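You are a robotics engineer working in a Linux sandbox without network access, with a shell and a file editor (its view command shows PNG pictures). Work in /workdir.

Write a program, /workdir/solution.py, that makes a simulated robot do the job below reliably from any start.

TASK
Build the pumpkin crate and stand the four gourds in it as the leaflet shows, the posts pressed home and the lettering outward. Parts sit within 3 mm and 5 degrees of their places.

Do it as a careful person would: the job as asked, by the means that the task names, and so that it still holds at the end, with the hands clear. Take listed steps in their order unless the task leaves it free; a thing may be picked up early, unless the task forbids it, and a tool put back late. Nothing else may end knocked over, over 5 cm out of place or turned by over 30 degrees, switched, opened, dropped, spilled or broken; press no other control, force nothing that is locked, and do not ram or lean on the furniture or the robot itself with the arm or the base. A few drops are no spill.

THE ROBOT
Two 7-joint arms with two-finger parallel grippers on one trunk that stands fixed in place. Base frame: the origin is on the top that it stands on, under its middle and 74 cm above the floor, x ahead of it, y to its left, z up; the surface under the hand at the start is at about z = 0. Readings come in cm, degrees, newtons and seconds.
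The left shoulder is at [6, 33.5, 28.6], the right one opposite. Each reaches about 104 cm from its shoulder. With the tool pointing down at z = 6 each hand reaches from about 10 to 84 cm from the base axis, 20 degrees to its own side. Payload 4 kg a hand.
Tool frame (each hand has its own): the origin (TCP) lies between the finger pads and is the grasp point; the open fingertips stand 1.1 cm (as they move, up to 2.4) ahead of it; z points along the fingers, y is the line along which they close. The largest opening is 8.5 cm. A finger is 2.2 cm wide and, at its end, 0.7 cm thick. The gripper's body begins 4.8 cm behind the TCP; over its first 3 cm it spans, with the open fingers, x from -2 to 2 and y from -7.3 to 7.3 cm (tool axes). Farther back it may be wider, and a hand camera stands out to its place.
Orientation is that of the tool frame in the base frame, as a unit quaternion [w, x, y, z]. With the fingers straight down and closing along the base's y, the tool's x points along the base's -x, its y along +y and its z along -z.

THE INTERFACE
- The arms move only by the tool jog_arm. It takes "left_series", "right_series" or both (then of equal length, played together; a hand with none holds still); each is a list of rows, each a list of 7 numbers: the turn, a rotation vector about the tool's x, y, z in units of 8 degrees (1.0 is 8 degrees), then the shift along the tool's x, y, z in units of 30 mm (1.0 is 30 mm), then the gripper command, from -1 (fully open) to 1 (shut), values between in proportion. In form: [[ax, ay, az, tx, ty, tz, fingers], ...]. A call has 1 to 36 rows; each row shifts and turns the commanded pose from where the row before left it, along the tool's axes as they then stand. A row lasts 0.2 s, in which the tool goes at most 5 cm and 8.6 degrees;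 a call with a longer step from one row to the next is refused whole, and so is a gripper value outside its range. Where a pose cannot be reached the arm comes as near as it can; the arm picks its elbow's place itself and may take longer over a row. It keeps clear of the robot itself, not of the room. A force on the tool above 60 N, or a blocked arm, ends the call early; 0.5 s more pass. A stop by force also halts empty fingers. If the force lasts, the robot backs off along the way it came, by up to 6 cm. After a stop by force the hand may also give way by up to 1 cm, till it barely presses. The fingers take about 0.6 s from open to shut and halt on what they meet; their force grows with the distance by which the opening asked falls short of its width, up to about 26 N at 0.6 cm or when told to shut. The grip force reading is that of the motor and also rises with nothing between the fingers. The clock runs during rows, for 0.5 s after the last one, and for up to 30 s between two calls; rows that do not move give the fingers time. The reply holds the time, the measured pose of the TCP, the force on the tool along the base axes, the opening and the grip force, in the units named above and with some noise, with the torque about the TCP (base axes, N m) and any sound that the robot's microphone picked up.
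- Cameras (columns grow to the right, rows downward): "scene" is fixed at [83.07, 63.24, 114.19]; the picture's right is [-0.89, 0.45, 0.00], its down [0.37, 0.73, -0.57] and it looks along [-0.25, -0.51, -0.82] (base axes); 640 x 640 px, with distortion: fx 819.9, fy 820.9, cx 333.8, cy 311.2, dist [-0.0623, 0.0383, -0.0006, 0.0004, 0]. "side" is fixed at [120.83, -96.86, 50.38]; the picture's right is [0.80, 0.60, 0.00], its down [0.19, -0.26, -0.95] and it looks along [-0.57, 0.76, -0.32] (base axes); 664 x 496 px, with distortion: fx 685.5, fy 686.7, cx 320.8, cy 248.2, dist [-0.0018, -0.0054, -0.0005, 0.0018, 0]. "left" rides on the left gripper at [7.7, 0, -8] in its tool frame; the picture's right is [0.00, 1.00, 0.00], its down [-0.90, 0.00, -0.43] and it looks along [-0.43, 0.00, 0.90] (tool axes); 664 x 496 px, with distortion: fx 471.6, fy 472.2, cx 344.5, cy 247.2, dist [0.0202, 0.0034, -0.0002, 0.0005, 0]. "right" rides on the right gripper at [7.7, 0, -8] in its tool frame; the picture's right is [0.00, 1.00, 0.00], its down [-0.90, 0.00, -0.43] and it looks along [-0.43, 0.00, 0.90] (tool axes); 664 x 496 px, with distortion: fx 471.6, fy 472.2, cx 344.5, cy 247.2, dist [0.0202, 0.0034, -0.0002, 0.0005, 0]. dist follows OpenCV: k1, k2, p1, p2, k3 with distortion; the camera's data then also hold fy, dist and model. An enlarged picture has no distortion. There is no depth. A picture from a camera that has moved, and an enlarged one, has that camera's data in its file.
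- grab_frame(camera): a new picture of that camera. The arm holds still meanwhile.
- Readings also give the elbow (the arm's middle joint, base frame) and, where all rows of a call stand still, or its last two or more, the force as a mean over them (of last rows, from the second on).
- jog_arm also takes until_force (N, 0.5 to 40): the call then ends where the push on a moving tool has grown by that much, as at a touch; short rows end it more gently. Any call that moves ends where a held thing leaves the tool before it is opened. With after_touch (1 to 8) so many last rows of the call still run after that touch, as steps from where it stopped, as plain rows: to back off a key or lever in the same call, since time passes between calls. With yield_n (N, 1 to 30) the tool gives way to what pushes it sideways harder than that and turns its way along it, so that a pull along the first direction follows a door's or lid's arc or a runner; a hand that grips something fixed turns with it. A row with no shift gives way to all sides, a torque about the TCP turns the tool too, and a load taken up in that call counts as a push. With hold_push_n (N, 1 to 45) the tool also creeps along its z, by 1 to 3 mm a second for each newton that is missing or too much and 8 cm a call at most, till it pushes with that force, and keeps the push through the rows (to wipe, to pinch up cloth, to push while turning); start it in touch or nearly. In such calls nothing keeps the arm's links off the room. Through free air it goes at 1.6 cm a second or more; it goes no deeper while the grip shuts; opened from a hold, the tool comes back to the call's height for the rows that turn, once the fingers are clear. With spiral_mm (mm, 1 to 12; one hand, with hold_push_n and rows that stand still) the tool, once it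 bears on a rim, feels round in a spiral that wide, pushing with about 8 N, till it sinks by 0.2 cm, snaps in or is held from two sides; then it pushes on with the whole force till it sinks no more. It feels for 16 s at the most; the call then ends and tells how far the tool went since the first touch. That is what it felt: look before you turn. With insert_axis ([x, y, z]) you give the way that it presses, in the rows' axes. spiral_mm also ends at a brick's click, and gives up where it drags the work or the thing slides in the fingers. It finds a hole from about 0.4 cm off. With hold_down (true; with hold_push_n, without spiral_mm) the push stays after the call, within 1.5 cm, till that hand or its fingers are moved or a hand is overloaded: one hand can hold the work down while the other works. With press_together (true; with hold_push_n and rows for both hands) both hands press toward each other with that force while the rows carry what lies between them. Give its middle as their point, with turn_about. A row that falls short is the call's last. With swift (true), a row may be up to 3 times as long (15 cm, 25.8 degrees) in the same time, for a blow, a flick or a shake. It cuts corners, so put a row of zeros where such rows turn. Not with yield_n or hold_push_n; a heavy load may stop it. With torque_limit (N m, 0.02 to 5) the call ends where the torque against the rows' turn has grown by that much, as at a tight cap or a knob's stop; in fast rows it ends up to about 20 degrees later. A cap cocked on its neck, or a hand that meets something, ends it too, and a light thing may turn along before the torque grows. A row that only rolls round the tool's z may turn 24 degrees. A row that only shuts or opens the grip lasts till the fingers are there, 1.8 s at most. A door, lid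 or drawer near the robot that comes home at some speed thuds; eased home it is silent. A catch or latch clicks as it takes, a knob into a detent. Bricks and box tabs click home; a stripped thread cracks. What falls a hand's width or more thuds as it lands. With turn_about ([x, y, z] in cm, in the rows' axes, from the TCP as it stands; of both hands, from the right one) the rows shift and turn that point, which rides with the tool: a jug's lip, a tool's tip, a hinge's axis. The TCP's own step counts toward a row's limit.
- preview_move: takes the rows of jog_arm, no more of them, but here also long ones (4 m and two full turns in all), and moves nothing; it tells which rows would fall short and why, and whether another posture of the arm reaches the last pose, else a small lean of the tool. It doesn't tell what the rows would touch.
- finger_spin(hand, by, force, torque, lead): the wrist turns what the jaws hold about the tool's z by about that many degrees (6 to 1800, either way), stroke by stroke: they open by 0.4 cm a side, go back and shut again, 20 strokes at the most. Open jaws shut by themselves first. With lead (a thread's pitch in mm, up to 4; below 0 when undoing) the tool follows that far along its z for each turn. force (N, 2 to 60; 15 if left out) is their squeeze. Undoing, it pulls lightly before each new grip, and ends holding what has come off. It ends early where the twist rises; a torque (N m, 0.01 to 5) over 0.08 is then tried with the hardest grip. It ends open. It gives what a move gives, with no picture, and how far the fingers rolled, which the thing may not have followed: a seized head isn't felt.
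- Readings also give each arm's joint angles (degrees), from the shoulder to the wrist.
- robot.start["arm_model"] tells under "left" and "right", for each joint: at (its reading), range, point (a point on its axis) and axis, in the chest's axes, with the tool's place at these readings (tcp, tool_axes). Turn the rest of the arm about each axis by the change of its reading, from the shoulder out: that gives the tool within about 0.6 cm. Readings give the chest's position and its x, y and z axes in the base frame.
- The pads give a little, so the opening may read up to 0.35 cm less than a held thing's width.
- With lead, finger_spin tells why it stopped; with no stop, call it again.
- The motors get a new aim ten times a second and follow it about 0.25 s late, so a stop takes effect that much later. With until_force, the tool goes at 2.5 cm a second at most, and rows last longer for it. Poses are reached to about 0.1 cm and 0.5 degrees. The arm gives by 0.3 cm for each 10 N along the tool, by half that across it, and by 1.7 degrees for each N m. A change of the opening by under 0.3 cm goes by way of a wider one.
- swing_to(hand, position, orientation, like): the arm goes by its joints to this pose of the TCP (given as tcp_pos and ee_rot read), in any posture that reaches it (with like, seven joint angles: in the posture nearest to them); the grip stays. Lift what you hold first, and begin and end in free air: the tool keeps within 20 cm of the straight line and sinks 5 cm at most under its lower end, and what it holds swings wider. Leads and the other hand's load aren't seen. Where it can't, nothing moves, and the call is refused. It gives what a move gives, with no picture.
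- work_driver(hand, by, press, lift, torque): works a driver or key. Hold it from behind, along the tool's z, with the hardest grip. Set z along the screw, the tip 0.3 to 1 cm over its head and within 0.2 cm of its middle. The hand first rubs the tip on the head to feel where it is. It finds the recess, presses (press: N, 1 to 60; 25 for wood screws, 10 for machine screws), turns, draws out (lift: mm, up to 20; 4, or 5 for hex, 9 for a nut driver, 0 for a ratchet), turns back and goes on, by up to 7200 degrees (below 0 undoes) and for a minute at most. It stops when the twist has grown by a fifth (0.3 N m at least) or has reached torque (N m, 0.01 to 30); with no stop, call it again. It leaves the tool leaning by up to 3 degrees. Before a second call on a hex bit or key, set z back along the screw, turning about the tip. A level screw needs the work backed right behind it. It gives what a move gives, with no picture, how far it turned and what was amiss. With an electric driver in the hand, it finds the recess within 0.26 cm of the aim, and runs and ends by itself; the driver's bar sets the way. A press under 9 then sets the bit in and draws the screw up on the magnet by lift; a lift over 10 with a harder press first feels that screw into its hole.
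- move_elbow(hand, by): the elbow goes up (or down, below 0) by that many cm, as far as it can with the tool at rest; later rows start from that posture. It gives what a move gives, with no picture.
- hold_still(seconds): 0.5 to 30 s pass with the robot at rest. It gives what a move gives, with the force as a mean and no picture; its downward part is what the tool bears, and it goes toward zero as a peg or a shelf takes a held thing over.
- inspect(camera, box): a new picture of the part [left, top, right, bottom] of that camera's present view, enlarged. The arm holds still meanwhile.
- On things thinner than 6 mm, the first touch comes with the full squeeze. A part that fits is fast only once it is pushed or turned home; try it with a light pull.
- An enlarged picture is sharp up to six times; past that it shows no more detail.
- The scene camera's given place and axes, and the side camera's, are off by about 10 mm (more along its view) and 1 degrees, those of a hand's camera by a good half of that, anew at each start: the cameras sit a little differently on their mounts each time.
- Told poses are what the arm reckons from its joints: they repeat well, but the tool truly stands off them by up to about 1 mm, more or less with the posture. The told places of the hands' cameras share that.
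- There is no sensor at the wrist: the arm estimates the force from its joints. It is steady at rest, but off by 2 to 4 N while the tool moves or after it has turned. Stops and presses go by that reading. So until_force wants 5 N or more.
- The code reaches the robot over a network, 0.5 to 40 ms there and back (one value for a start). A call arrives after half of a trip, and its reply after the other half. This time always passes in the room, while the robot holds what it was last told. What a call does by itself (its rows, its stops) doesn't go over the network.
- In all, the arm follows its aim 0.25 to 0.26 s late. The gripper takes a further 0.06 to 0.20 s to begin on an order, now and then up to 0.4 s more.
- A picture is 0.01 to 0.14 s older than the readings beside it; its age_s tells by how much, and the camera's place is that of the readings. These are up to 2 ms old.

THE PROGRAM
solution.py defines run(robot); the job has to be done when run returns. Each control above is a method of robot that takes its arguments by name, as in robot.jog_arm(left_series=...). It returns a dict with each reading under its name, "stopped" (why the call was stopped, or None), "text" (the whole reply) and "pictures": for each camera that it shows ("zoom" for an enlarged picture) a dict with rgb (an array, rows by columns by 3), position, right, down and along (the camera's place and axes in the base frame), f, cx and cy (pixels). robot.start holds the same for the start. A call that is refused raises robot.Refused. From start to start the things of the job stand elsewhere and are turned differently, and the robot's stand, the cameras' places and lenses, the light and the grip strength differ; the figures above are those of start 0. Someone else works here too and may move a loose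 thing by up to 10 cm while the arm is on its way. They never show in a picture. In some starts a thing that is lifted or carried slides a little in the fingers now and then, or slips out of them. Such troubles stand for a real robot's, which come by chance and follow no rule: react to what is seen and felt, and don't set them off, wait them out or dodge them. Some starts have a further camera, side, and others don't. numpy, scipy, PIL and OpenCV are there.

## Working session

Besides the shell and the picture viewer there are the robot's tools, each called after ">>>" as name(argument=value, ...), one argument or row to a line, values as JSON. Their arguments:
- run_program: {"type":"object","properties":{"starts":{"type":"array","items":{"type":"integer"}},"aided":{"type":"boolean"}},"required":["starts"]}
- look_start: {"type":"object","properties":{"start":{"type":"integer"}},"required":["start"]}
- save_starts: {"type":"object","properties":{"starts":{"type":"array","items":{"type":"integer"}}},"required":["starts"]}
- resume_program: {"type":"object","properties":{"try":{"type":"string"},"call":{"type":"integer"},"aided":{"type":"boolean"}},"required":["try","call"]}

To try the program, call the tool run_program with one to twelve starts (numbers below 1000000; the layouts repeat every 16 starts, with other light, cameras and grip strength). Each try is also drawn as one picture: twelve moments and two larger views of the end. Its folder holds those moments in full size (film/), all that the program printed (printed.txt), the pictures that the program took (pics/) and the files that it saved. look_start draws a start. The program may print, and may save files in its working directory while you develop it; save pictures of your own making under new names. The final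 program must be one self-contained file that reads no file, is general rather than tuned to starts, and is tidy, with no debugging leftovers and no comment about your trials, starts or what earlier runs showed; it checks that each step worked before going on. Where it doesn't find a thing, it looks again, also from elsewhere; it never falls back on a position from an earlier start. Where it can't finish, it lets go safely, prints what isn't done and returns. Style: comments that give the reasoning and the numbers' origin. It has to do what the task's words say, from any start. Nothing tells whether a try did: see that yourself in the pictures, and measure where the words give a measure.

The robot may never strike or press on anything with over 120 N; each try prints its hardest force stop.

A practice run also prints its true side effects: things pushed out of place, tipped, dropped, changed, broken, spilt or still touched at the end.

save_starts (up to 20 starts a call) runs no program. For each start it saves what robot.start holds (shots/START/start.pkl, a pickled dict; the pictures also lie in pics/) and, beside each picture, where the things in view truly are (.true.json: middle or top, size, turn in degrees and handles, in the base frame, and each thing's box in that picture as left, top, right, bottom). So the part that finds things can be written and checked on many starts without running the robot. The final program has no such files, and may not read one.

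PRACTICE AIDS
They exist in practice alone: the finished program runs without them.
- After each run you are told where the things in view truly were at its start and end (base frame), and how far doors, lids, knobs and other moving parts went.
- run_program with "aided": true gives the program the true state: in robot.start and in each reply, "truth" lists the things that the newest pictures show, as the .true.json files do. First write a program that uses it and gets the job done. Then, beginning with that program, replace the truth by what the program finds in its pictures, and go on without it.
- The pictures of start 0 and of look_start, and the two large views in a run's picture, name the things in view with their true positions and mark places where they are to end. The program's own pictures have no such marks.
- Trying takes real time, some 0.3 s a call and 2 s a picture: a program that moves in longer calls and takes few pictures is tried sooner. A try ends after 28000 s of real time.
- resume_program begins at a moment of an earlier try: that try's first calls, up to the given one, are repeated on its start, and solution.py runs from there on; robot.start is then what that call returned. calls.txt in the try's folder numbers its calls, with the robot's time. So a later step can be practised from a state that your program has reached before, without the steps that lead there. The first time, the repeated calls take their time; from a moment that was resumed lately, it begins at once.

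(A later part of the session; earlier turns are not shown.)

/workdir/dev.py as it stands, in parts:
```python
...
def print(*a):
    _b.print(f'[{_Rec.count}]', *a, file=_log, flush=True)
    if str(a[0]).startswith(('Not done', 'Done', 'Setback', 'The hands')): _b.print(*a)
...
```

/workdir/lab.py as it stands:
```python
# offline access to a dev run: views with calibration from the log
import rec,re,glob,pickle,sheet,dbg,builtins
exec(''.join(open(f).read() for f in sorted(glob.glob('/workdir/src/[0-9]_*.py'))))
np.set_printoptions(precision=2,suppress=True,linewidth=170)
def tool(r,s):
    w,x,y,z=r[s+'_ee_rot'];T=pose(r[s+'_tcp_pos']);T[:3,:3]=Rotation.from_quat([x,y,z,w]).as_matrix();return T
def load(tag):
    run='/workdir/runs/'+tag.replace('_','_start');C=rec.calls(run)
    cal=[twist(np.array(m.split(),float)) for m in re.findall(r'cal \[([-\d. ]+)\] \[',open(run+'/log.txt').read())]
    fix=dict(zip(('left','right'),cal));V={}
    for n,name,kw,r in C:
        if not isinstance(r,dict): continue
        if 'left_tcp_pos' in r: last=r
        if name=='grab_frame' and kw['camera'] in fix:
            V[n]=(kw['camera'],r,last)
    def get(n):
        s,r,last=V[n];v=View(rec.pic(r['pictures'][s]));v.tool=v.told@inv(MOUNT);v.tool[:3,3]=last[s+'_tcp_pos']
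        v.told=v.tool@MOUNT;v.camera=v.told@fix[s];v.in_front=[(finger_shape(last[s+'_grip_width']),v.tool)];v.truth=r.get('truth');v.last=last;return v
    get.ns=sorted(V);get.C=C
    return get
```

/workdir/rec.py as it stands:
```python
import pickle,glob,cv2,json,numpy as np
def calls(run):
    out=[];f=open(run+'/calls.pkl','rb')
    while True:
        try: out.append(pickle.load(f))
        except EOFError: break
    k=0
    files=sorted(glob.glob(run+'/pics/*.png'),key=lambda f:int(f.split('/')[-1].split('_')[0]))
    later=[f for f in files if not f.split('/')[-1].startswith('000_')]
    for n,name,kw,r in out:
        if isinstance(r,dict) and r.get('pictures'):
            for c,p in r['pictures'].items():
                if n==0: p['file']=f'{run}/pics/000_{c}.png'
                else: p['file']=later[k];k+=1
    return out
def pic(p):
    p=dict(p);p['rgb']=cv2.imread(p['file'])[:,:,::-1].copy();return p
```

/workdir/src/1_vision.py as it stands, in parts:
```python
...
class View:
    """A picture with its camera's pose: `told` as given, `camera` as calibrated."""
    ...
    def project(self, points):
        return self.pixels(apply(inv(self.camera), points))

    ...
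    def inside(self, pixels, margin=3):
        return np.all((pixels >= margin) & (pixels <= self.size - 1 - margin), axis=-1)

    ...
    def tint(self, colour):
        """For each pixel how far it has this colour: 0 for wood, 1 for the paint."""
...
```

```bash
cd /workdir && cat > t37.py <<'E'
from lab import *
import json,os
rows=[];ims=[]
for d in sorted(glob.glob('shots/*'),key=lambda d:int(d[6:])):
    S=pickle.load(open(d+'/start.pkl','rb'))
    for side in ('left','right'):
        v=View(S['pictures'][side]);tr=json.load(open(f'{d}/pics/000_{side}.true.json'))
        tr=tr if isinstance(tr,list) else tr.get('things') or list(tr.values())[0]
        g=v.rgb.mean(2);lev=np.median(g);sat=(v.rgb.max(2)>=254).mean()
        hp=g-cv2.GaussianBlur(g,(0,0),1.0);noise=np.median(np.abs(hp))/lev*100
        gx=np.abs(cv2.Laplacian(cv2.GaussianBlur(g,(0,0),.6),cv2.CV_32F));g1=np.hypot(*np.gradient(cv2.GaussianBlur(g,(0,0),.6)));g2=np.hypot(*np.gradient(cv2.GaussianBlur(g,(0,0),2.5)))
        sharp=np.percentile(g1,99.8)/np.percentile(g2,99.8)
        to,tg=v.tint('orange'),v.tint('green');o=[];gr=[]
        for t in tr:
            if 'gourd' in t['name']:
                at=v.project(np.array(t['centre'],float)-[0,0,.8])
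                if v.inside(at,25) and at[1]<370:
                    x,y=at.astype(int);a,b=(np.median(m[y-14:y+14,x-14:x+14]) for m in (to,tg))
                    (o if a>b else gr).append(max(a,b))
        rows.append((int(d[6:]),side,lev,sat*100,noise,sharp,np.mean(o) if o else np.nan,np.mean(gr) if gr else np.nan,np.log(np.median(v.rgb[...,0])/np.median(v.rgb[...,2])),v.focal[0]))
pickle.dump(rows,open('v/rows.pkl','wb'))
for k,name in enumerate(('level','sat%','noise','sharp','orange','green','cast','f'),2):
    R=sorted((r for r in rows if np.isfinite(r[k])),key=lambda r:r[k]);f=lambda r:f'{r[0]}{r[1][0]}:{r[k]:.2f}'
    old=[r[k] for r in R if r[0]<16]
    print(name,len(R),*map(f,R[:4]),'..',f'{R[len(R)//2][k]:.2f}','..',*map(f,R[-4:]),'| 0-15:',round(min(old),2),round(max(old),2))
E
python t37.py
```

```text
level 152 9l:67.33 2033l:72.33 2009r:73.00 2007r:75.00 .. 96.00 .. 14l:125.67 11l:128.67 2053l:128.67 2059l:129.00 | 0-15: 67.33 128.67
sat% 152 0l:0.00 0r:0.00 1l:0.00 1r:0.00 .. 0.00 .. 2059l:0.00 2030l:0.01 2029l:0.01 2053l:0.08 | 0-15: 0.0 0.0
noise 152 2052l:0.52 2031l:0.54 1r:0.55 6r:0.56 .. 0.86 .. 2036l:1.50 2016l:1.53 9l:1.76 2007r:1.79 | 0-15: 0.55 1.76
sharp 152 2022r:1.94 7l:1.95 2010r:1.95 2054l:1.95 .. 2.37 .. 2049r:2.82 2016r:2.83 2035r:2.86 2027l:2.89 | 0-15: 1.95 2.8
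orange 74 6l:0.82 2052l:0.83 2040l:0.84 2014l:0.85 .. 1.03 .. 2000l:1.15 2039l:1.15 5l:1.15 2013l:1.19 | 0-15: 0.82 1.15
green 73 2045l:1.00 2028l:1.03 2032l:1.05 2012l:1.05 .. 1.11 .. 2050l:1.15 2022l:1.16 2026l:1.16 2010l:1.18 | 0-15: 1.05 1.14
cast 152 9l:0.03 11l:0.05 2051r:0.23 2040r:0.23 .. 0.45 .. 0l:0.56 2013r:0.59 2048l:0.64 2054l:0.72 | 0-15: 0.03 0.56
f 152 0l:471.60 0r:471.60 1l:471.60 1r:471.60 .. 471.60 .. 2058l:471.60 2058r:471.60 2059l:471.60 2059r:471.60 | 0-15: 471.6 471.6
```

```bash
cd /workdir; ls; cat build.sh; wc -l src/*.py; awk 'length>116 {print FILENAME":"FNR": "length}' src/[0-9]_*.py
```

```text
__pycache__
bench.py
build.sh
case.py
cases
dbg.py
dev.py
drop.py
e1.py
e2.py
e3.py
e4.py
e5.py
e6.py
e7.py
ed.py
fake.py
fake2.py
finder.py
held.py
jn.py
lab.py
lg.sh
lib0.py
margins.py
mkresume.py
moved.py
p1.py
p2.py
pics
rec.py
replay.py
res.py
runs
set1.txt
sheet.py
shots
show.py
snd.py
solution.py
src
src_v2
src_v3
src_v3b
src_v4a
src_v4b
src_v5a
src_v5b
src_v5c
start0
t1.py
t10.py
t11.py
t12.py
t13.py
t14.py
t15.py
t16.py
t17.py
t18.py
t19.py
t2.py
t20.py
t21.py
t22.py
t23.py
t24.py
t25.py
t26.py
t27.py
t28.py
t29.py
t3.py
t30.py
t31.py
t32.py
t33.py
t34.py
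t35.py
t36.py
t37.py
t4.py
t5.py
t6.py
t7.py
t8.py
t9.py
v
#!/bin/sh
cd /workdir
if [ "$1" = final ]; then cat src/[0-9]_*.py | grep -v '#D$' > solution.py; else cat src/[0-9]_*.py "$@" dev.py > solution.py; fi
python -m py_compile solution.py && wc -l solution.py
   675 src/1_vision.py
   235 src/2_search.py
   251 src/3_arm.py
   496 src/4_bench.py
   690 src/5_job.py
  2347 total
src/3_arm.py:190: 177
src/4_bench.py:178: 120
src/4_bench.py:401: 118
src/4_bench.py:486: 136
src/5_job.py:132: 125
src/5_job.py:338: 118
src/5_job.py:436: 152
src/5_job.py:469: 128
```

```bash
cd /workdir; cat src/1_vision.py
```

```text
"""Builds the pumpkin crate and stands the four gourds in it.

The leaflet's order is: posts, end panels, plain slats, lettered slats, gourds.
Everything is measured with the hand cameras, by fitting the known edges of the
parts to the pictures. The left hand sets the posts and gourds. The right hand
threads the walls into their grooves while the left one's camera looks on. A part
that slips, or isn't where it was, is searched for, stood up and fetched again.
"""

import copy
import functools
import itertools

import cv2
import numpy as np
from scipy import fft, ndimage
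from scipy.optimize import least_squares
from scipy.spatial.transform import Rotation

# ---------------------------------------------------------------- frames
# A pose is a 4 x 4 matrix; lengths are in cm and angles in degrees.


def pose(at=(0, 0, 0), yaw=0.0, pitch=0.0, roll=0.0):
    T = np.eye(4)
    T[:3, :3] = Rotation.from_euler("ZYX", [yaw, pitch, roll], degrees=True).as_matrix()
    T[:3, 3] = at
    return T


def twist(d):
    """The pose of a shift d[:3] and a rotation vector d[3:]."""
    T = np.eye(4)
    T[:3, :3] = Rotation.from_rotvec(d[3:], degrees=True).as_matrix()
    T[:3, 3] = d[:3]
    return T


def untwist(T):
    return np.r_[T[:3, 3], Rotation.from_matrix(T[:3, :3]).as_rotvec(degrees=True)]


def inv(T):
    return np.linalg.inv(T)


def apply(T, points):
    return np.asarray(points, float) @ T[:3, :3].T + T[:3, 3]


def shifted(T, by):
    """T moved along the base's axes."""
    return pose(by) @ T


def about(point, turn):
    """The same turn, about this point."""
    return pose(point) @ turn @ inv(pose(point))


def heading(T):
    return np.degrees(np.arctan2(T[1, 0], T[0, 0]))


def slant(direction):
    """The angle between a unit vector and straight up."""
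    return np.degrees(np.arccos(np.clip(direction[2], -1, 1)))


def wrap(angle, period=360.0):
    return (angle + period / 2) % period - period / 2


def unit(v):
    return v / np.maximum(np.linalg.norm(v, axis=-1, keepdims=True), 1e-9)


def gap(A, B):
    """Distance and angle between two poses."""
    d = untwist(inv(A) @ B)
    return np.linalg.norm(d[:3]), np.linalg.norm(d[3:])


# ---------------------------------------------------------------- models


class Shape:
    """Points along a thing's edges, to be matched with edges in a picture, and
    boxes that stand for its bulk, to tell what it hides."""

    def __init__(self, bevel=0.0):
        self.bevel = bevel
        self.faint_creases = True  # an edge between two faces in view may hardly show
        self.boxes = []
        self.edges = np.zeros((0, 13))  # point, tangent, two face normals, kind

    def line(self, a, b, face1, face2, kind=0, step=0.3):
        """Kind 0 is a solid's edge. Kind 1 is a rim on a face (face1 is that
        face) whose side toward face2 is the darker one."""
        a, b = np.array(a, float), np.array(b, float)
        length = np.linalg.norm(b - a)
        margin = min(0.12 / length, 0.3)  # corners are blurred and rounded
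        count = max(2, round(length / step))
        rows = [np.r_[a + t * (b - a), (b - a) / length, face1, face2, kind]
                for t in np.linspace(margin, 1 - margin, count)]
        self.edges = np.vstack([self.edges, rows])

    def prism(self, outline, low, high, step, upright_step):
        """An upright solid; its outline runs anticlockwise."""
        corners = np.c_[np.array(outline, float), np.zeros(len(outline))]
        along = unit(np.roll(corners, -1, 0) - corners)
        out = np.cross(along, UP)
        for i, (a, b) in enumerate(zip(corners, np.roll(corners, -1, 0))):
            self.line(a + high * UP, b + high * UP, UP, out[i], step=step)
            self.line(a + low * UP, b + low * UP, -UP, out[i], step=step)
            if np.cross(along[i - 1], along[i])[2] > 0:
                self.line(a + low * UP, a + high * UP, out[i - 1], out[i], step=upright_step)

    def rim(self, outline, step=0.3, dark_inside=True):
        corners = np.c_[np.array(outline, float), np.zeros(len(outline))]
        for a, b in zip(corners, np.roll(corners, -1, 0)):
            inward = np.cross(UP, unit(b - a))
            self.line(a, b, UP, inward if dark_inside else -inward, 1, step)
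        return self

    def ring(self, middle, radius, count=36):
        angles = np.linspace(0, 2 * np.pi, count, endpoint=False)
        out = np.c_[np.cos(angles), np.sin(angles), 0 * angles]
        rows = np.c_[np.r_[middle, 0] + radius * out, np.cross(UP, out),
                     np.tile(UP, (count, 1)), -out, np.ones(count)]
        self.edges = np.vstack([self.edges, rows])

    def box(self, low, high):
        self.boxes.append((np.array(low, float), np.array(high, float)))
        return self

    def add(self, other, T):
        """Take in another shape that stands square to this one."""
        e = other.edges.copy()
        self.bevel = max(self.bevel, other.bevel)
        e[:, :3] = apply(T, e[:, :3])
        for k in (3, 6, 9):
            e[:, k:k + 3] = e[:, k:k + 3] @ T[:3, :3].T
        self.edges = np.vstack([self.edges, e])
        for box in other.boxes:
            corners = apply(T, box)
            self.box(corners.min(0), corners.max(0))
        return self

    def edges_from(self, eye):
        """Straight edges are the same from every viewpoint."""
        return self.edges

    def upper(self, T):
        """The shape without the edges that are underneath when it lies at T: those merge
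        with its shadow. The creases between lit tops and shaded sides show well."""
        shape = copy.copy(self)
        shape.edges = self.edges[(self.edges[:, 6:9] + self.edges[:, 9:12]) @ T[2, :3] > -0.5]
        shape.faint_creases = False
        return shape

    def tops(self):
        """The corners of each level face that it shows from above."""
        return [[(x, y, high[2]) for x, y in rectangle(*(high - low)[:2], (high + low) / 2)]
                for low, high in self.boxes]

    def hides(self, T, eye, points):
        """Which points lie behind this shape, standing at T, as seen from eye."""
        back = inv(T)
        start = apply(back, eye)
        ray = apply(back, points) - start
        ray[np.abs(ray) < 1e-9] = 1e-9
        hidden = np.zeros(len(points), bool)
        for low, high in self.boxes:
            a, b = (low - start) / ray, (high - start) / ray
            enter, leave = np.minimum(a, b).max(1), np.maximum(a, b).min(1)
            hidden |= (enter < leave) & (enter < 1) & (leave > 0)
        return hidden


class GourdShape(Shape):
    """A gourd's body as a smooth barrel, origin in the middle of its foot. Its
    outline slides over the surface, so it is worked out for each viewpoint."""

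    RADIUS, WAIST, HALF, POWER = 2.31, 3.3, 3.7, 2.44

    def edges_from(self, eye):
        t = np.linspace(-1, 1, 81)
        radius = self.RADIUS * (1 - np.abs(t) ** self.POWER) ** (1 / self.POWER)
        height = np.maximum(self.WAIST + self.HALF * t, 0)
        sight = self.WAIST * UP - eye
        ray = unit(sight)
        first = unit(np.cross(ray, np.eye(3)[np.abs(ray).argmin()]))
        angles = np.linspace(0, 2 * np.pi, 60, endpoint=False)[:, None]
        around = np.cos(angles) * first + np.sin(angles) * np.cross(ray, first)
        out = unit(around - ray * self.RADIUS / np.linalg.norm(sight))
        k = (np.linalg.norm(out[:, :2], axis=1)[:, None] * radius + out[:, 2:] * height).argmax(1)
        point = np.c_[unit(out[:, :2]) * radius[k, None], height[k]]
        return np.c_[point, np.cross(ray, around), unit(eye - point), -out, np.ones(len(point))]

    def tops(self):
        """Steps that enclose the ribs and the crooked stem."""
        return [[apply(pose(yaw=angle), (radius, 0, z)) for angle in range(0, 360, 30)]
                for radius, z in ((2.5, 5.2), (2.1, 6.3), (1.5, 7.0), (0.7, 8.3))]

    def hides(self, T, eye, points):
        scale = 0.96 * np.array([self.RADIUS, self.RADIUS, self.WAIST])
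        start = (apply(inv(T), eye) - self.WAIST * UP) / scale
        ray = (apply(inv(T), points) - self.WAIST * UP) / scale - start
        t = np.clip(-(ray @ start) / (ray ** 2).sum(1), 0, 1)
        return np.linalg.norm(start + t[:, None] * ray, axis=1) < 1


UP = np.array([0.0, 0.0, 1.0])
QUARTERS = [(1, 1), (-1, 1), (-1, -1), (1, -1)]


def rectangle(length, width, middle=(0, 0)):
    return [(middle[0] + a * length / 2, middle[1] + b * width / 2) for a, b in QUARTERS]


# The kit's measures, read off enlarged pictures of its parts.
FLOOR_TOP = 1.8
SOCKETS = [(9.8 * a, 5.8 * b) for a, b in QUARTERS]
SOCKET_WIDTH = 1.26
SEATS = [(4.3 * a, 2.7 * b) for a, b in QUARTERS]
SEAT_RADIUS = 2.03
SEAT_DEPTH = 0.4
POST_WIDTH, POST_HEIGHT = 2.2, 6.8
TENON_WIDTH, TENON_LENGTH = 1.2, 1.2
GROOVE_WIDTH, CORE_WIDTH = 0.7, 1.1
THICKNESS, CHAMFER = 0.6, 0.18
BOARD_LENGTH = 30.0
LEAFLET_FOOT = 30.0  # in x, with a margin
# The paints against the wood around them: log(red / green), log(blue / green).
PAINTS = {"orange": (0.42, -0.52), "green": (-0.31, 0.08), "teal": (-0.6, 0.2)}


def floor_shape(open_sockets):
    """Origin in the middle of the top face, x along the length."""
    shape = Shape()
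    for middle in open_sockets:
        shape.rim(rectangle(SOCKET_WIDTH, SOCKET_WIDTH, middle), step=0.15)
    for middle in SEATS:
        shape.ring(middle, SEAT_RADIUS)
    return shape.box((-11.3, -7.3, -FLOOR_TOP), (11.3, 7.3, -0.1))


def post_shape():
    """Origin in the middle of the shoulder that comes to rest on the floor."""
    h, g, c = POST_WIDTH / 2, GROOVE_WIDTH / 2, CORE_WIDTH / 2
    side = [(h, -h), (h, -g), (c, -g), (c, g), (h, g)]
    outline = [apply(pose(yaw=90 * k), (x, y, 0))[:2] for k in range(4) for x, y in side]
    shape = Shape(bevel=0.07)
    shape.prism(outline, 0, POST_HEIGHT, 0.15, 0.25)
    shape.box((-c, -c, 0), (c, c, POST_HEIGHT))
    for a, b in QUARTERS:
        legs = np.array([(a * g, b * g, 0), (a * h, b * h, POST_HEIGHT)])
        shape.box(legs.min(0), legs.max(0))
    return shape


def plate_shape(length, height):
    """A slat or end panel: origin in the middle of the lower edge, x along it."""
    x, c = length / 2, CHAMFER
    flat = Shape(bevel=0.05)
    flat.prism([(c - x, 0), (x - c, 0), (x, c), (x, height - c), (x - c, height), (c - x, height),
                (-x, height - c), (-x, c)], -THICKNESS / 2, THICKNESS / 2, 0.3, 0.07)
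    flat.box((-x, c, -THICKNESS / 2), (x, height - c, THICKNESS / 2))
    flat.box((c - x, 0, -THICKNESS / 2), (x - c, height, THICKNESS / 2))
    return Shape().add(flat, pose(roll=90))


def peg_shape(width, low, high):
    """A post's tenon or a gourd's stem, in the frame of its part."""
    shape = Shape(bevel=0.1)
    shape.prism(rectangle(width, width), low, high, 0.12, 0.12)
    return shape.box((-width / 2, -width / 2, low), (width / 2, width / 2, high))


def handle_shape():
    """The straight rims of the hand hole near an end panel's top, on both faces."""
    shape = Shape(bevel=0.05)
    for side, (z, inward) in itertools.product((1, -1), ((3.6, UP), (5.0, -UP))):
        y = side * THICKNESS / 2
        shape.line((-1.7, y, z), (1.7, y, z), (0, side, 0), inward, step=0.15)
    for low, high in ((0, 3.6), (5.0, 6.0)):
        shape.box((-2.4, -THICKNESS / 2, low), (2.4, THICKNESS / 2, high))
    return shape


def board_shape(width, thickness):
    """A kit board, paler than the table; origin on its top, x along its length."""
    shape = Shape()
    shape.rim(rectangle(BOARD_LENGTH, width), step=0.6, dark_inside=False)
    return shape.box((-BOARD_LENGTH / 2, -width / 2, -thickness), (BOARD_LENGTH / 2, width / 2, -0.1))


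def leaflet_shape():
    """Steps that enclose the leaflet, which leans back between the crate and the robot."""
    shape = Shape()
    for z in range(3, 28, 3):
        shape.box((5, -24, 0), (LEAFLET_FOOT + 1.5 - 0.55 * z, 24, z))
    return shape


def finger_reach(opening):
    """How far the fingertips stand ahead of the TCP: 2.4 shut, 1.1 wide open."""
    return 2.4 - 1.3 * (opening / 8.5) ** 2.5


def finger_shape(opening):
    """Pads, fingers, knuckles and links in the tool's frame, as the other hand's camera shows them."""
    tip, y = finger_reach(opening), opening / 2
    shape = Shape()
    for s in (1, -1):
        for x, thick, back, front in ((1.15, 0.8, 4.0, -0.05), (1.05, 1.5, 4.2, 0.5),
                                      (1.5, 3.3, 5.6, 3.8), (2.0, 7.2 - y, 9.5, 5.2)):
            ys = sorted((s * y, s * (y + thick)))
            shape.box((-x, ys[0], tip - back), (x, ys[1], tip - front))
    return shape


def hand_points(opening):
    """Points all through the hand and wrist, in the tool's frame, close enough
    together that no part fits between them."""
    shape = finger_shape(opening)
    shape.box((-2, -4.5, -8), (2, 4.5, -4.8)).box((-4, -4.5, -15), (4, 4.5, -8))  # palm, motor
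    shape.box((4, -2.5, -12.5), (10.5, 2.5, -6.8))                                # camera
    shape.box((-4.5, -4.5, -35), (4.5, 4.5, -15)).box((4.5, -4.5, -20), (9, 4.5, -15))  # wrist
    grids = [np.meshgrid(*(np.linspace(a, b, int((b - a) / spacing) + 2) for a, b in zip(low, high)))
             for low, high in shape.boxes for spacing in [np.clip((high - low).min() / 5, 0.4, 1.0)]]
    return np.vstack([np.stack(grid, -1).reshape(-1, 3) for grid in grids])


class Relief:
    """How high the known things stand over each spot of the table, with their
    sides widened by a margin."""

    CELL, CORNER, SIZE = 0.1, np.array([0, -80]), np.array([900, 1600])

    def __init__(self, things, margin):
        heights = np.zeros(self.SIZE[::-1], np.float32)
        tops = [apply(T, top) for shape, T in things for top in shape.tops()]
        for top in sorted(tops, key=lambda top: top[:, 2].max()):
            cv2.fillConvexPoly(heights, self.cells(top).astype(np.int32), top[:, 2].max())
        width = 2 * round(margin / self.CELL) + 1
        self.heights = cv2.dilate(heights, cv2.getStructuringElement(cv2.MORPH_ELLIPSE, (width, width)))

    def cells(self, points):
        return np.clip(np.rint((points[..., :2] - self.CORNER) / self.CELL), 0, self.SIZE - 1).astype(int)

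    def over(self, points):
        """How far each point lies above it."""
        cells = self.cells(points)
        return points[..., 2] - self.heights[cells[..., 1], cells[..., 0]]

    def hits(self, eye, rays):
        """Where rays that go down from the eye meet it; no part is over 11 cm high."""
        points = eye + rays[:, None] * ((np.linspace(11, 0, 111) - eye[2]) / rays[:, 2:])[..., None]
        return points[np.arange(len(rays)), (self.over(points) < 0.05).argmax(1)]


# ---------------------------------------------------------------- pictures


class View:
    """A picture with its camera's pose: `told` as given, `camera` as calibrated."""

    def __init__(self, picture):
        self.rgb = picture["rgb"].astype(np.float32)
        self.told = np.eye(4)
        axes = np.column_stack([picture[k] for k in ("right", "down", "along")])
< truncated lines 374-386 >
...:3, 3]

    def pixels(self, local):
        """Pixels of points given in the camera's frame."""
        xy = np.clip(local[..., :2] / np.maximum(local[..., 2:], 0.1), -3, 3)
        x, y = xy[..., 0], xy[..., 1]
        k1, k2, p1, p2, k3 = self.dist
        r2 = x * x + y * y
        radial = 1 + r2 * (k1 + r2 * (k2 + r2 * k3))
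        bent = np.stack([x * radial + 2 * p1 * x * y + p2 * (r2 + 2 * x * x),
                         y * radial + p1 * (r2 + 2 * y * y) + 2 * p2 * x * y], -1)
        return bent * self.focal + self.centre

    def project(self, points):
        return self.pixels(apply(inv(self.camera), points))

    def rays(self, pixels):
        K = np.array([[self.focal[0], 0, self.centre[0]], [0, self.focal[1], self.centre[1]], [0, 0, 1]])
        xy = cv2.undistortPoints(np.array(pixels, float).reshape(-1, 1, 2), K, self.dist)[:, 0]
        return unit(np.c_[xy, np.ones(len(xy))]) @ self.camera[:3, :3].T

    def on_plane(self, pixels, height):
        rays = self.rays(pixels)
        return self.eye + rays * ((height - self.eye[2]) / rays[:, 2:])

    def inside(self, pixels, margin=3):
        return np.all((pixels >= margin) & (pixels <= self.size - 1 - margin), axis=-1)

    def sample(self, pixels, image=None):
        at = pixels.astype(np.float32).reshape(len(pixels), -1, 2)
        image = self.rgb if image is None else image
        got = cv2.remap(image, at, None, cv2.INTER_LINEAR, borderMode=cv2.BORDER_REPLICATE)
        return got.reshape(pixels.shape[:-1] + image.shape[2:])

    def tint(self, colour):
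        """For each pixel how far it has this colour: 0 for wood, 1 for the paint."""
        light = np.log(cv2.GaussianBlur(self.rgb, (0, 0), 1.0) + 6)
        chroma = light[..., [0, 2]] - light[..., [1]]
        # Wood fills most of every picture, so it is the reference against colour casts.
        bright = light.mean(2) > np.percentile(light.mean(2), 40)
        chroma -= np.median(chroma[bright], axis=0)
        paint = np.array(PAINTS[colour])
        along = chroma @ paint / (paint @ paint)
        aside = np.abs(chroma @ (paint[::-1] * [1, -1])) / (paint @ paint)
        return (along - np.maximum(aside - 0.3, 0)).astype(np.float32)

    def silhouette(self, colour, shrink):
        """A smaller view that shows this colour dark and all else light."""
        small = copy.copy(self)
        light = 220 - 170 * np.clip((self.tint(colour) - 0.25) / 0.5, 0, 1)
        light = cv2.resize(light, None, fx=1 / shrink, fy=1 / shrink, interpolation=cv2.INTER_AREA)
        small.rgb = np.dstack([cv2.GaussianBlur(light, (0, 0), 0.7)] * 3)
        small.size = np.array(light.shape[::-1])
        small.focal, small.centre = self.focal / shrink, (self.centre + 0.5) / shrink - 0.5
        return small

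    def hidden(self, points, things):
        hidden = np.zeros(len(points), bool)
        for shape, T in list(things) + self.in_front:
            hidden |= shape.hides(T, self.eye, points)
        return hidden


class Outline:
    """The edge points of a shape that a view should show, and how strong an edge
    the picture has at each distance across them."""

    STEP = 0.5  # pixels between the readings across an edge

    def __init__(self, view, shape, T, others, reach):
        e = shape.edges_from(apply(inv(T), view.eye))
        point, tangent, face1, face2, rim = e[:, :3], e[:, 3:6], e[:, 6:9], e[:, 9:12], e[:, 12] > 0
        ray = unit(point - apply(inv(T), view.eye))
        facing1, facing2 = -(ray * face1).sum(1), -(ray * face2).sum(1)
        across = unit(np.cross(tangent, ray))
        across *= np.sign((across * np.where(rim[:, None], -face2, face1 + face2)).sum(1))[:, None]
        # Where a face is seen nearly edge on, its two edges merge; keep the outer one.
        crease = ~rim & (np.minimum(facing1, facing2) > 0)
        keep = np.where(rim, facing1, np.maximum(facing1, facing2)) > 0.02
        keep &= ~crease | (np.minimum(facing1, facing2) > 0.2)
        # A rounded edge shows its outline where the ray grazes the rounding.
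        bulge = np.where(crease[:, None], unit(face1 + face2), across)
        inward = (face1 + face2) / np.maximum(1 + (face1 * face2).sum(1, keepdims=True), 1)
        rounded = point + ~rim[:, None] * shape.bevel * (bulge - inward)
        clear = apply(T, point + 0.03 * np.where(rim[:, None], face1, face1 + face2))
        keep &= ~view.hidden(clear, [(shape, T)])
        depth = np.linalg.norm(clear - view.eye, axis=1, keepdims=True)
        aside = 2.5 * depth / view.focal[0] * (across @ T[:3, :3].T)
        for side in (1, -1):
            keep &= ~view.hidden(clear + side * aside, others)
        at = view.project(apply(T, rounded))
        along = view.project(apply(T, rounded + 0.1 * tangent)) - at
        # An edge that points at the camera has no length in the picture.
        keep &= view.inside(at) & (np.linalg.norm(along, axis=1) > 0.02 * view.focal[0] / depth[:, 0])
        self.view, self.count = view, int(keep.sum())
        self.points, self.at, self.crease = rounded[keep], at[keep], crease[keep] & shape.faint_creases
        if not self.count:
            return
        along = unit(along[keep])
        self.normal = along[:, ::-1] * [1, -1]
        outward = view.project(apply(T, self.points + 0.05 * across[keep])) - self.at
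        self.normal *= np.sign((self.normal * outward).sum(1))[:, None]
        self.offsets = np.arange(-reach - 1, reach + 1.01, self.STEP)
        grid = (self.at[:, None, None] + self.offsets[:, None, None] * self.normal[:, None, None]
                + np.array([-1.2, 0, 1.2])[:, None] * along[:, None, None])
        profile = view.sample(grid).mean(2)
        change = profile[:, 4:] - profile[:, :-4]
        level = (profile[:, 4:] + profile[:, :-4]).mean(2) / 2 + 15
        self.offsets = self.offsets[2:-2]
        self.slope = np.where(rim[keep, None], np.maximum(change.mean(2), 0), np.sqrt((change ** 2).mean(2)))
        contrast = self.slope / level
        # Grain and noise change the brightness by up to about 5 % over 2 px.
        self.strength = contrast ** 2 / (contrast ** 2 + 0.1 ** 2)

    def misses(self, T, camera=None):
        """How far each point lies across its edge, in pixels, with the shape at T."""
        camera = self.view.camera if camera is None else camera
        return ((self.view.pixels(apply(inv(camera) @ T, self.points)) - self.at) * self.normal).sum(1)

    def peaks(self):
        """For each point the offset of the likeliest edge, and its weight."""
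        s = self.slope
        top = np.zeros(s.shape, bool)
        top[:, 1:-1] = (s[:, 1:-1] >= s[:, :-2]) & (s[:, 1:-1] > s[:, 2:])
        nearness = 1 / (1 + (self.offsets / self.offsets[-1]) ** 2)
        best = np.clip((top * s * nearness).argmax(1), 1, s.shape[1] - 2)
        rows = np.arange(self.count)
        a, b, c = s[rows, best - 1], s[rows, best], s[rows, best + 1]
        fraction = np.clip(0.5 * (a - c) / np.minimum(a - 2 * b + c, -1e-6), -1, 1)
        weight = top[rows, best] * self.strength[rows, best] * np.where(self.crease, 0.3, 1.0)
        return self.offsets[best] + self.STEP * fraction, weight


class Fit:
    """A pose found in pictures, with the share and the number of the expected edge
    points that were there."""

    def __init__(self, T, share=0.0, count=0, outlines=()):
        self.T, self.share, self.count, self.outlines = T, share, count, outlines

    def good(self, share=0.5, count=30):
        return self.share >= share and self.count >= count


def best_of(fits):
    return max(fits, key=lambda found: found.count * found.share)


def slopes(outlines, T, free):
    """Pixels across each edge point for a unit step in each free direction."""
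    steps = 0.01 * np.eye(6)[free]
    return np.column_stack([np.concatenate([o.misses(T @ twist(d)) - o.misses(T) for o in outlines])
                            for d in steps]) / 0.01


def outlines_of(views, shape, T, others, reach):
    found = [Outline(view, shape, T, others, reach) for view in views]
    return [o for o in found if o.count]


def capture(views, shape, T, span, others=()):
    """The best of a grid of poses within +-span (at most three of the six
    directions) of T. Summing over all points first keeps grain, shadows and
    neighbouring edges from leading the fine fit astray."""
    span = np.array(span, float)
    free = np.flatnonzero(span)
    outlines = outlines_of(views, shape, T, others, 1)
    if not outlines:
        return T
    swing = np.abs(slopes(outlines, T, free)) * span[free]
    reach = int(np.clip(np.percentile(swing.sum(1), 95) + 2, 3, 60))
    outlines = outlines_of(views, shape, T, others, reach)
    rate = slopes(outlines, T, free).astype(np.float32)
    strength = np.vstack([o.strength * np.where(o.crease, 0.5, 1.0)[:, None] for o in outlines])
    axes = [np.linspace(-s, s, 2 * int(np.clip(px / 1.2, 2, 14)) + 1)
            for s, px in zip(span[free], np.percentile(swing, 90, axis=0))]
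    grid = np.stack(np.meshgrid(*axes), -1).reshape(-1, len(free)).astype(np.float32)
    column = np.rint((grid @ rate.T + reach) / Outline.STEP).astype(np.int32)
    score = strength[np.arange(len(rate)), np.clip(column, 0, strength.shape[1] - 1)].mean(1)
    step = np.zeros(6)
    step[free] = grid[np.argmax(score - 0.01 * ((grid / span[free]) ** 2).sum(1))]
    return T @ twist(step)


def refine(views, shape, T, sigma, others=(), prior=None):
    """Robust least squares on the edge points. sigma says how far the pose may
    stray from the prior in each of its six directions; 0 locks a direction."""
    sigma = np.array(sigma, float)
    free = np.flatnonzero(sigma)
    prior = T if prior is None else prior
    for reach, scale in ((4, 1.5), (3, 0.8), (2, 0.5), (2, 0.4)):
        outlines = outlines_of(views, shape, T, others, reach)
        if sum(o.count for o in outlines) < 8:
            return Fit(T)
        offset, weight = map(np.concatenate, zip(*[o.peaks() for o in outlines]))
        rate = slopes(outlines, T, free)
        strayed = untwist(inv(prior) @ T)[free]
        step = np.zeros(len(free))
        for _ in range(6):
            miss = offset - rate @ step
            # Neighbouring points err alike, so each counts as one of 1 px error.
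            w = weight / (1 + (miss / scale) ** 2)
            stiffness = rate.T @ (rate * w[:, None]) + np.diag(sigma[free] ** -2)
            step = np.linalg.solve(stiffness, rate.T @ (w * offset) - strayed / sigma[free] ** 2)
        T = T @ twist(step @ np.eye(6)[free])
    sharp = ~np.concatenate([o.crease for o in outlines])
    there = (np.abs(miss) < 1.0) & (weight > 0.25) & sharp
    return Fit(T, there.sum() / max(sharp.sum(), 1), int(there.sum()), outlines)


def fit(views, shape, T, span, sigma, others=()):
    """A shape's pose near T, coarse to fine; others are the things that may hide it."""
    start = T
    for shrink in (1.0, 0.35):
        start = capture(views, shape, start, shrink * np.array(span), others)
    return refine(views, shape, start, sigma, others, prior=T)


def search_flat(view, shape, height, region, yaws):
    """Find a thing that lies flat by its rims alone, anywhere in region (x0, x1,
    y0, y1): lay the picture out as a map at the rims' height and correlate its
    brightness slopes with those expected. Returns the best pose."""
    cell = 0.2
    rims = shape.edges[shape.edges[:, 12] > 0]
    half = int(np.linalg.norm(rims[:, :2], axis=1).max() / cell) + 2
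    xs, ys = (np.arange(low - half * cell, high + half * cell, cell) for low, high in (region[:2], region[2:]))
    ground = np.stack([*np.meshgrid(xs, ys), np.full((len(ys), len(xs)), height)], -1)
    at = view.project(ground)
    seen = view.inside(at) & ~view.hidden(ground.reshape(-1, 3), ()).reshape(at.shape[:2])
    grey = np.log(cv2.GaussianBlur(view.rgb.mean(2), (0, 0), 0.9) + 15)
    slope = np.array(np.gradient(cv2.GaussianBlur(view.sample(at, grey), (0, 0), 0.8))[::-1])
    slope *= cv2.erode(seen.astype(np.uint8), np.ones((5, 5)))
    # Strong edges count no more than clear ones: 3 % a cell is more than grain.
    slope /= np.linalg.norm(slope, axis=0) + 0.03
    size = [fft.next_fast_len(n, True) for n in seen.shape]
    spectrum = fft.rfft2(slope.astype(np.float32), size)
    best = (-np.inf, None)
    for yaw in yaws:
        turn = pose(yaw=yaw)
        cells = np.rint(apply(turn, rims[:, :3])[:, :2] / cell).astype(int)
        pattern = np.zeros((*size, 2), np.float32)
        np.add.at(pattern, (-cells[:, 1], -cells[:, 0]), -apply(turn, rims[:, 9:12])[:, :2])
        score = fft.irfft2((spectrum * fft.rfft2(pattern.transpose(2, 0, 1))).sum(0), size)
        score = score[half:len(ys) - half, half:len(xs) - half]
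        j, i = np.unravel_index(score.argmax(), score.shape)
        if score[j, i] > best[0]:
            best = (score[j, i], pose((xs[half + i], ys[half + j], height), yaw))
    return best[1]


def gourd_spots(view, colour, level, allowed):
    """The middles of the gourds of this colour. The picture is laid out as a map at the
    level of their waists; allowed(points) says where to look."""
    cell = 0.25
    xs, ys = np.arange(25, 75, cell), np.arange(-50, 55, cell)
    ground = np.stack([*np.meshgrid(xs, ys), np.full((len(ys), len(xs)), level)], -1)
    at = view.project(ground)
    # Grey things, such as the fingers, come to half of the green paint's tint.
    painted = view.inside(at) & allowed(ground) & (view.sample(at, view.tint(colour)) > 0.7)
    cover = cv2.GaussianBlur(painted.astype(np.float32), (0, 0), 1.3 / cell)
    spots = []
    # A whole gourd covers 0.8 of that blur, half of one 0.55.
    while cover.max() > 0.5 and len(spots) < 4:
        spot = ground[np.unravel_index(cover.argmax(), cover.shape)]
        cover[np.linalg.norm(ground - spot, axis=-1) < 4.2] = 0
        spots.append(spot)
    return spots


def calibrate(views, poses, shape):
    """The camera's true place on its mount, from views of one thing that lies
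    flat and still; poses are its free fits in each view. Returns the fix, the
    thing's pose and the worst view's mean miss in pixels."""
    data = []
    for view, T in zip(views, poses):
        outline = Outline(view, shape, T, (), 2)
        data.append((outline, *outline.peaks()))
    first = pose((*poses[0][:2, 3], FLOOR_TOP), heading(poses[0]))

    def misses(x):
        T, fix = first @ pose((x[6], x[7], 0), x[8]), twist(x[:6])
        return [(o.misses(T, o.view.told @ fix) - offset) * np.sqrt(weight) for o, offset, weight in data]

    def all_misses(x):
        return np.concatenate(misses(x) + [0.5 * x[:6]])  # the mount is within 1 cm and 1 degree or so

    x = least_squares(all_misses, np.zeros(9), loss="soft_l1").x
    x = least_squares(all_misses, x, loss="cauchy", f_scale=0.5).x
    worst = max(np.abs(m).sum() / np.sqrt(d[2]).sum() for m, d in zip(misses(x), data))
    return twist(x[:6]), first @ pose((x[6], x[7], 0), x[8]), worst
```

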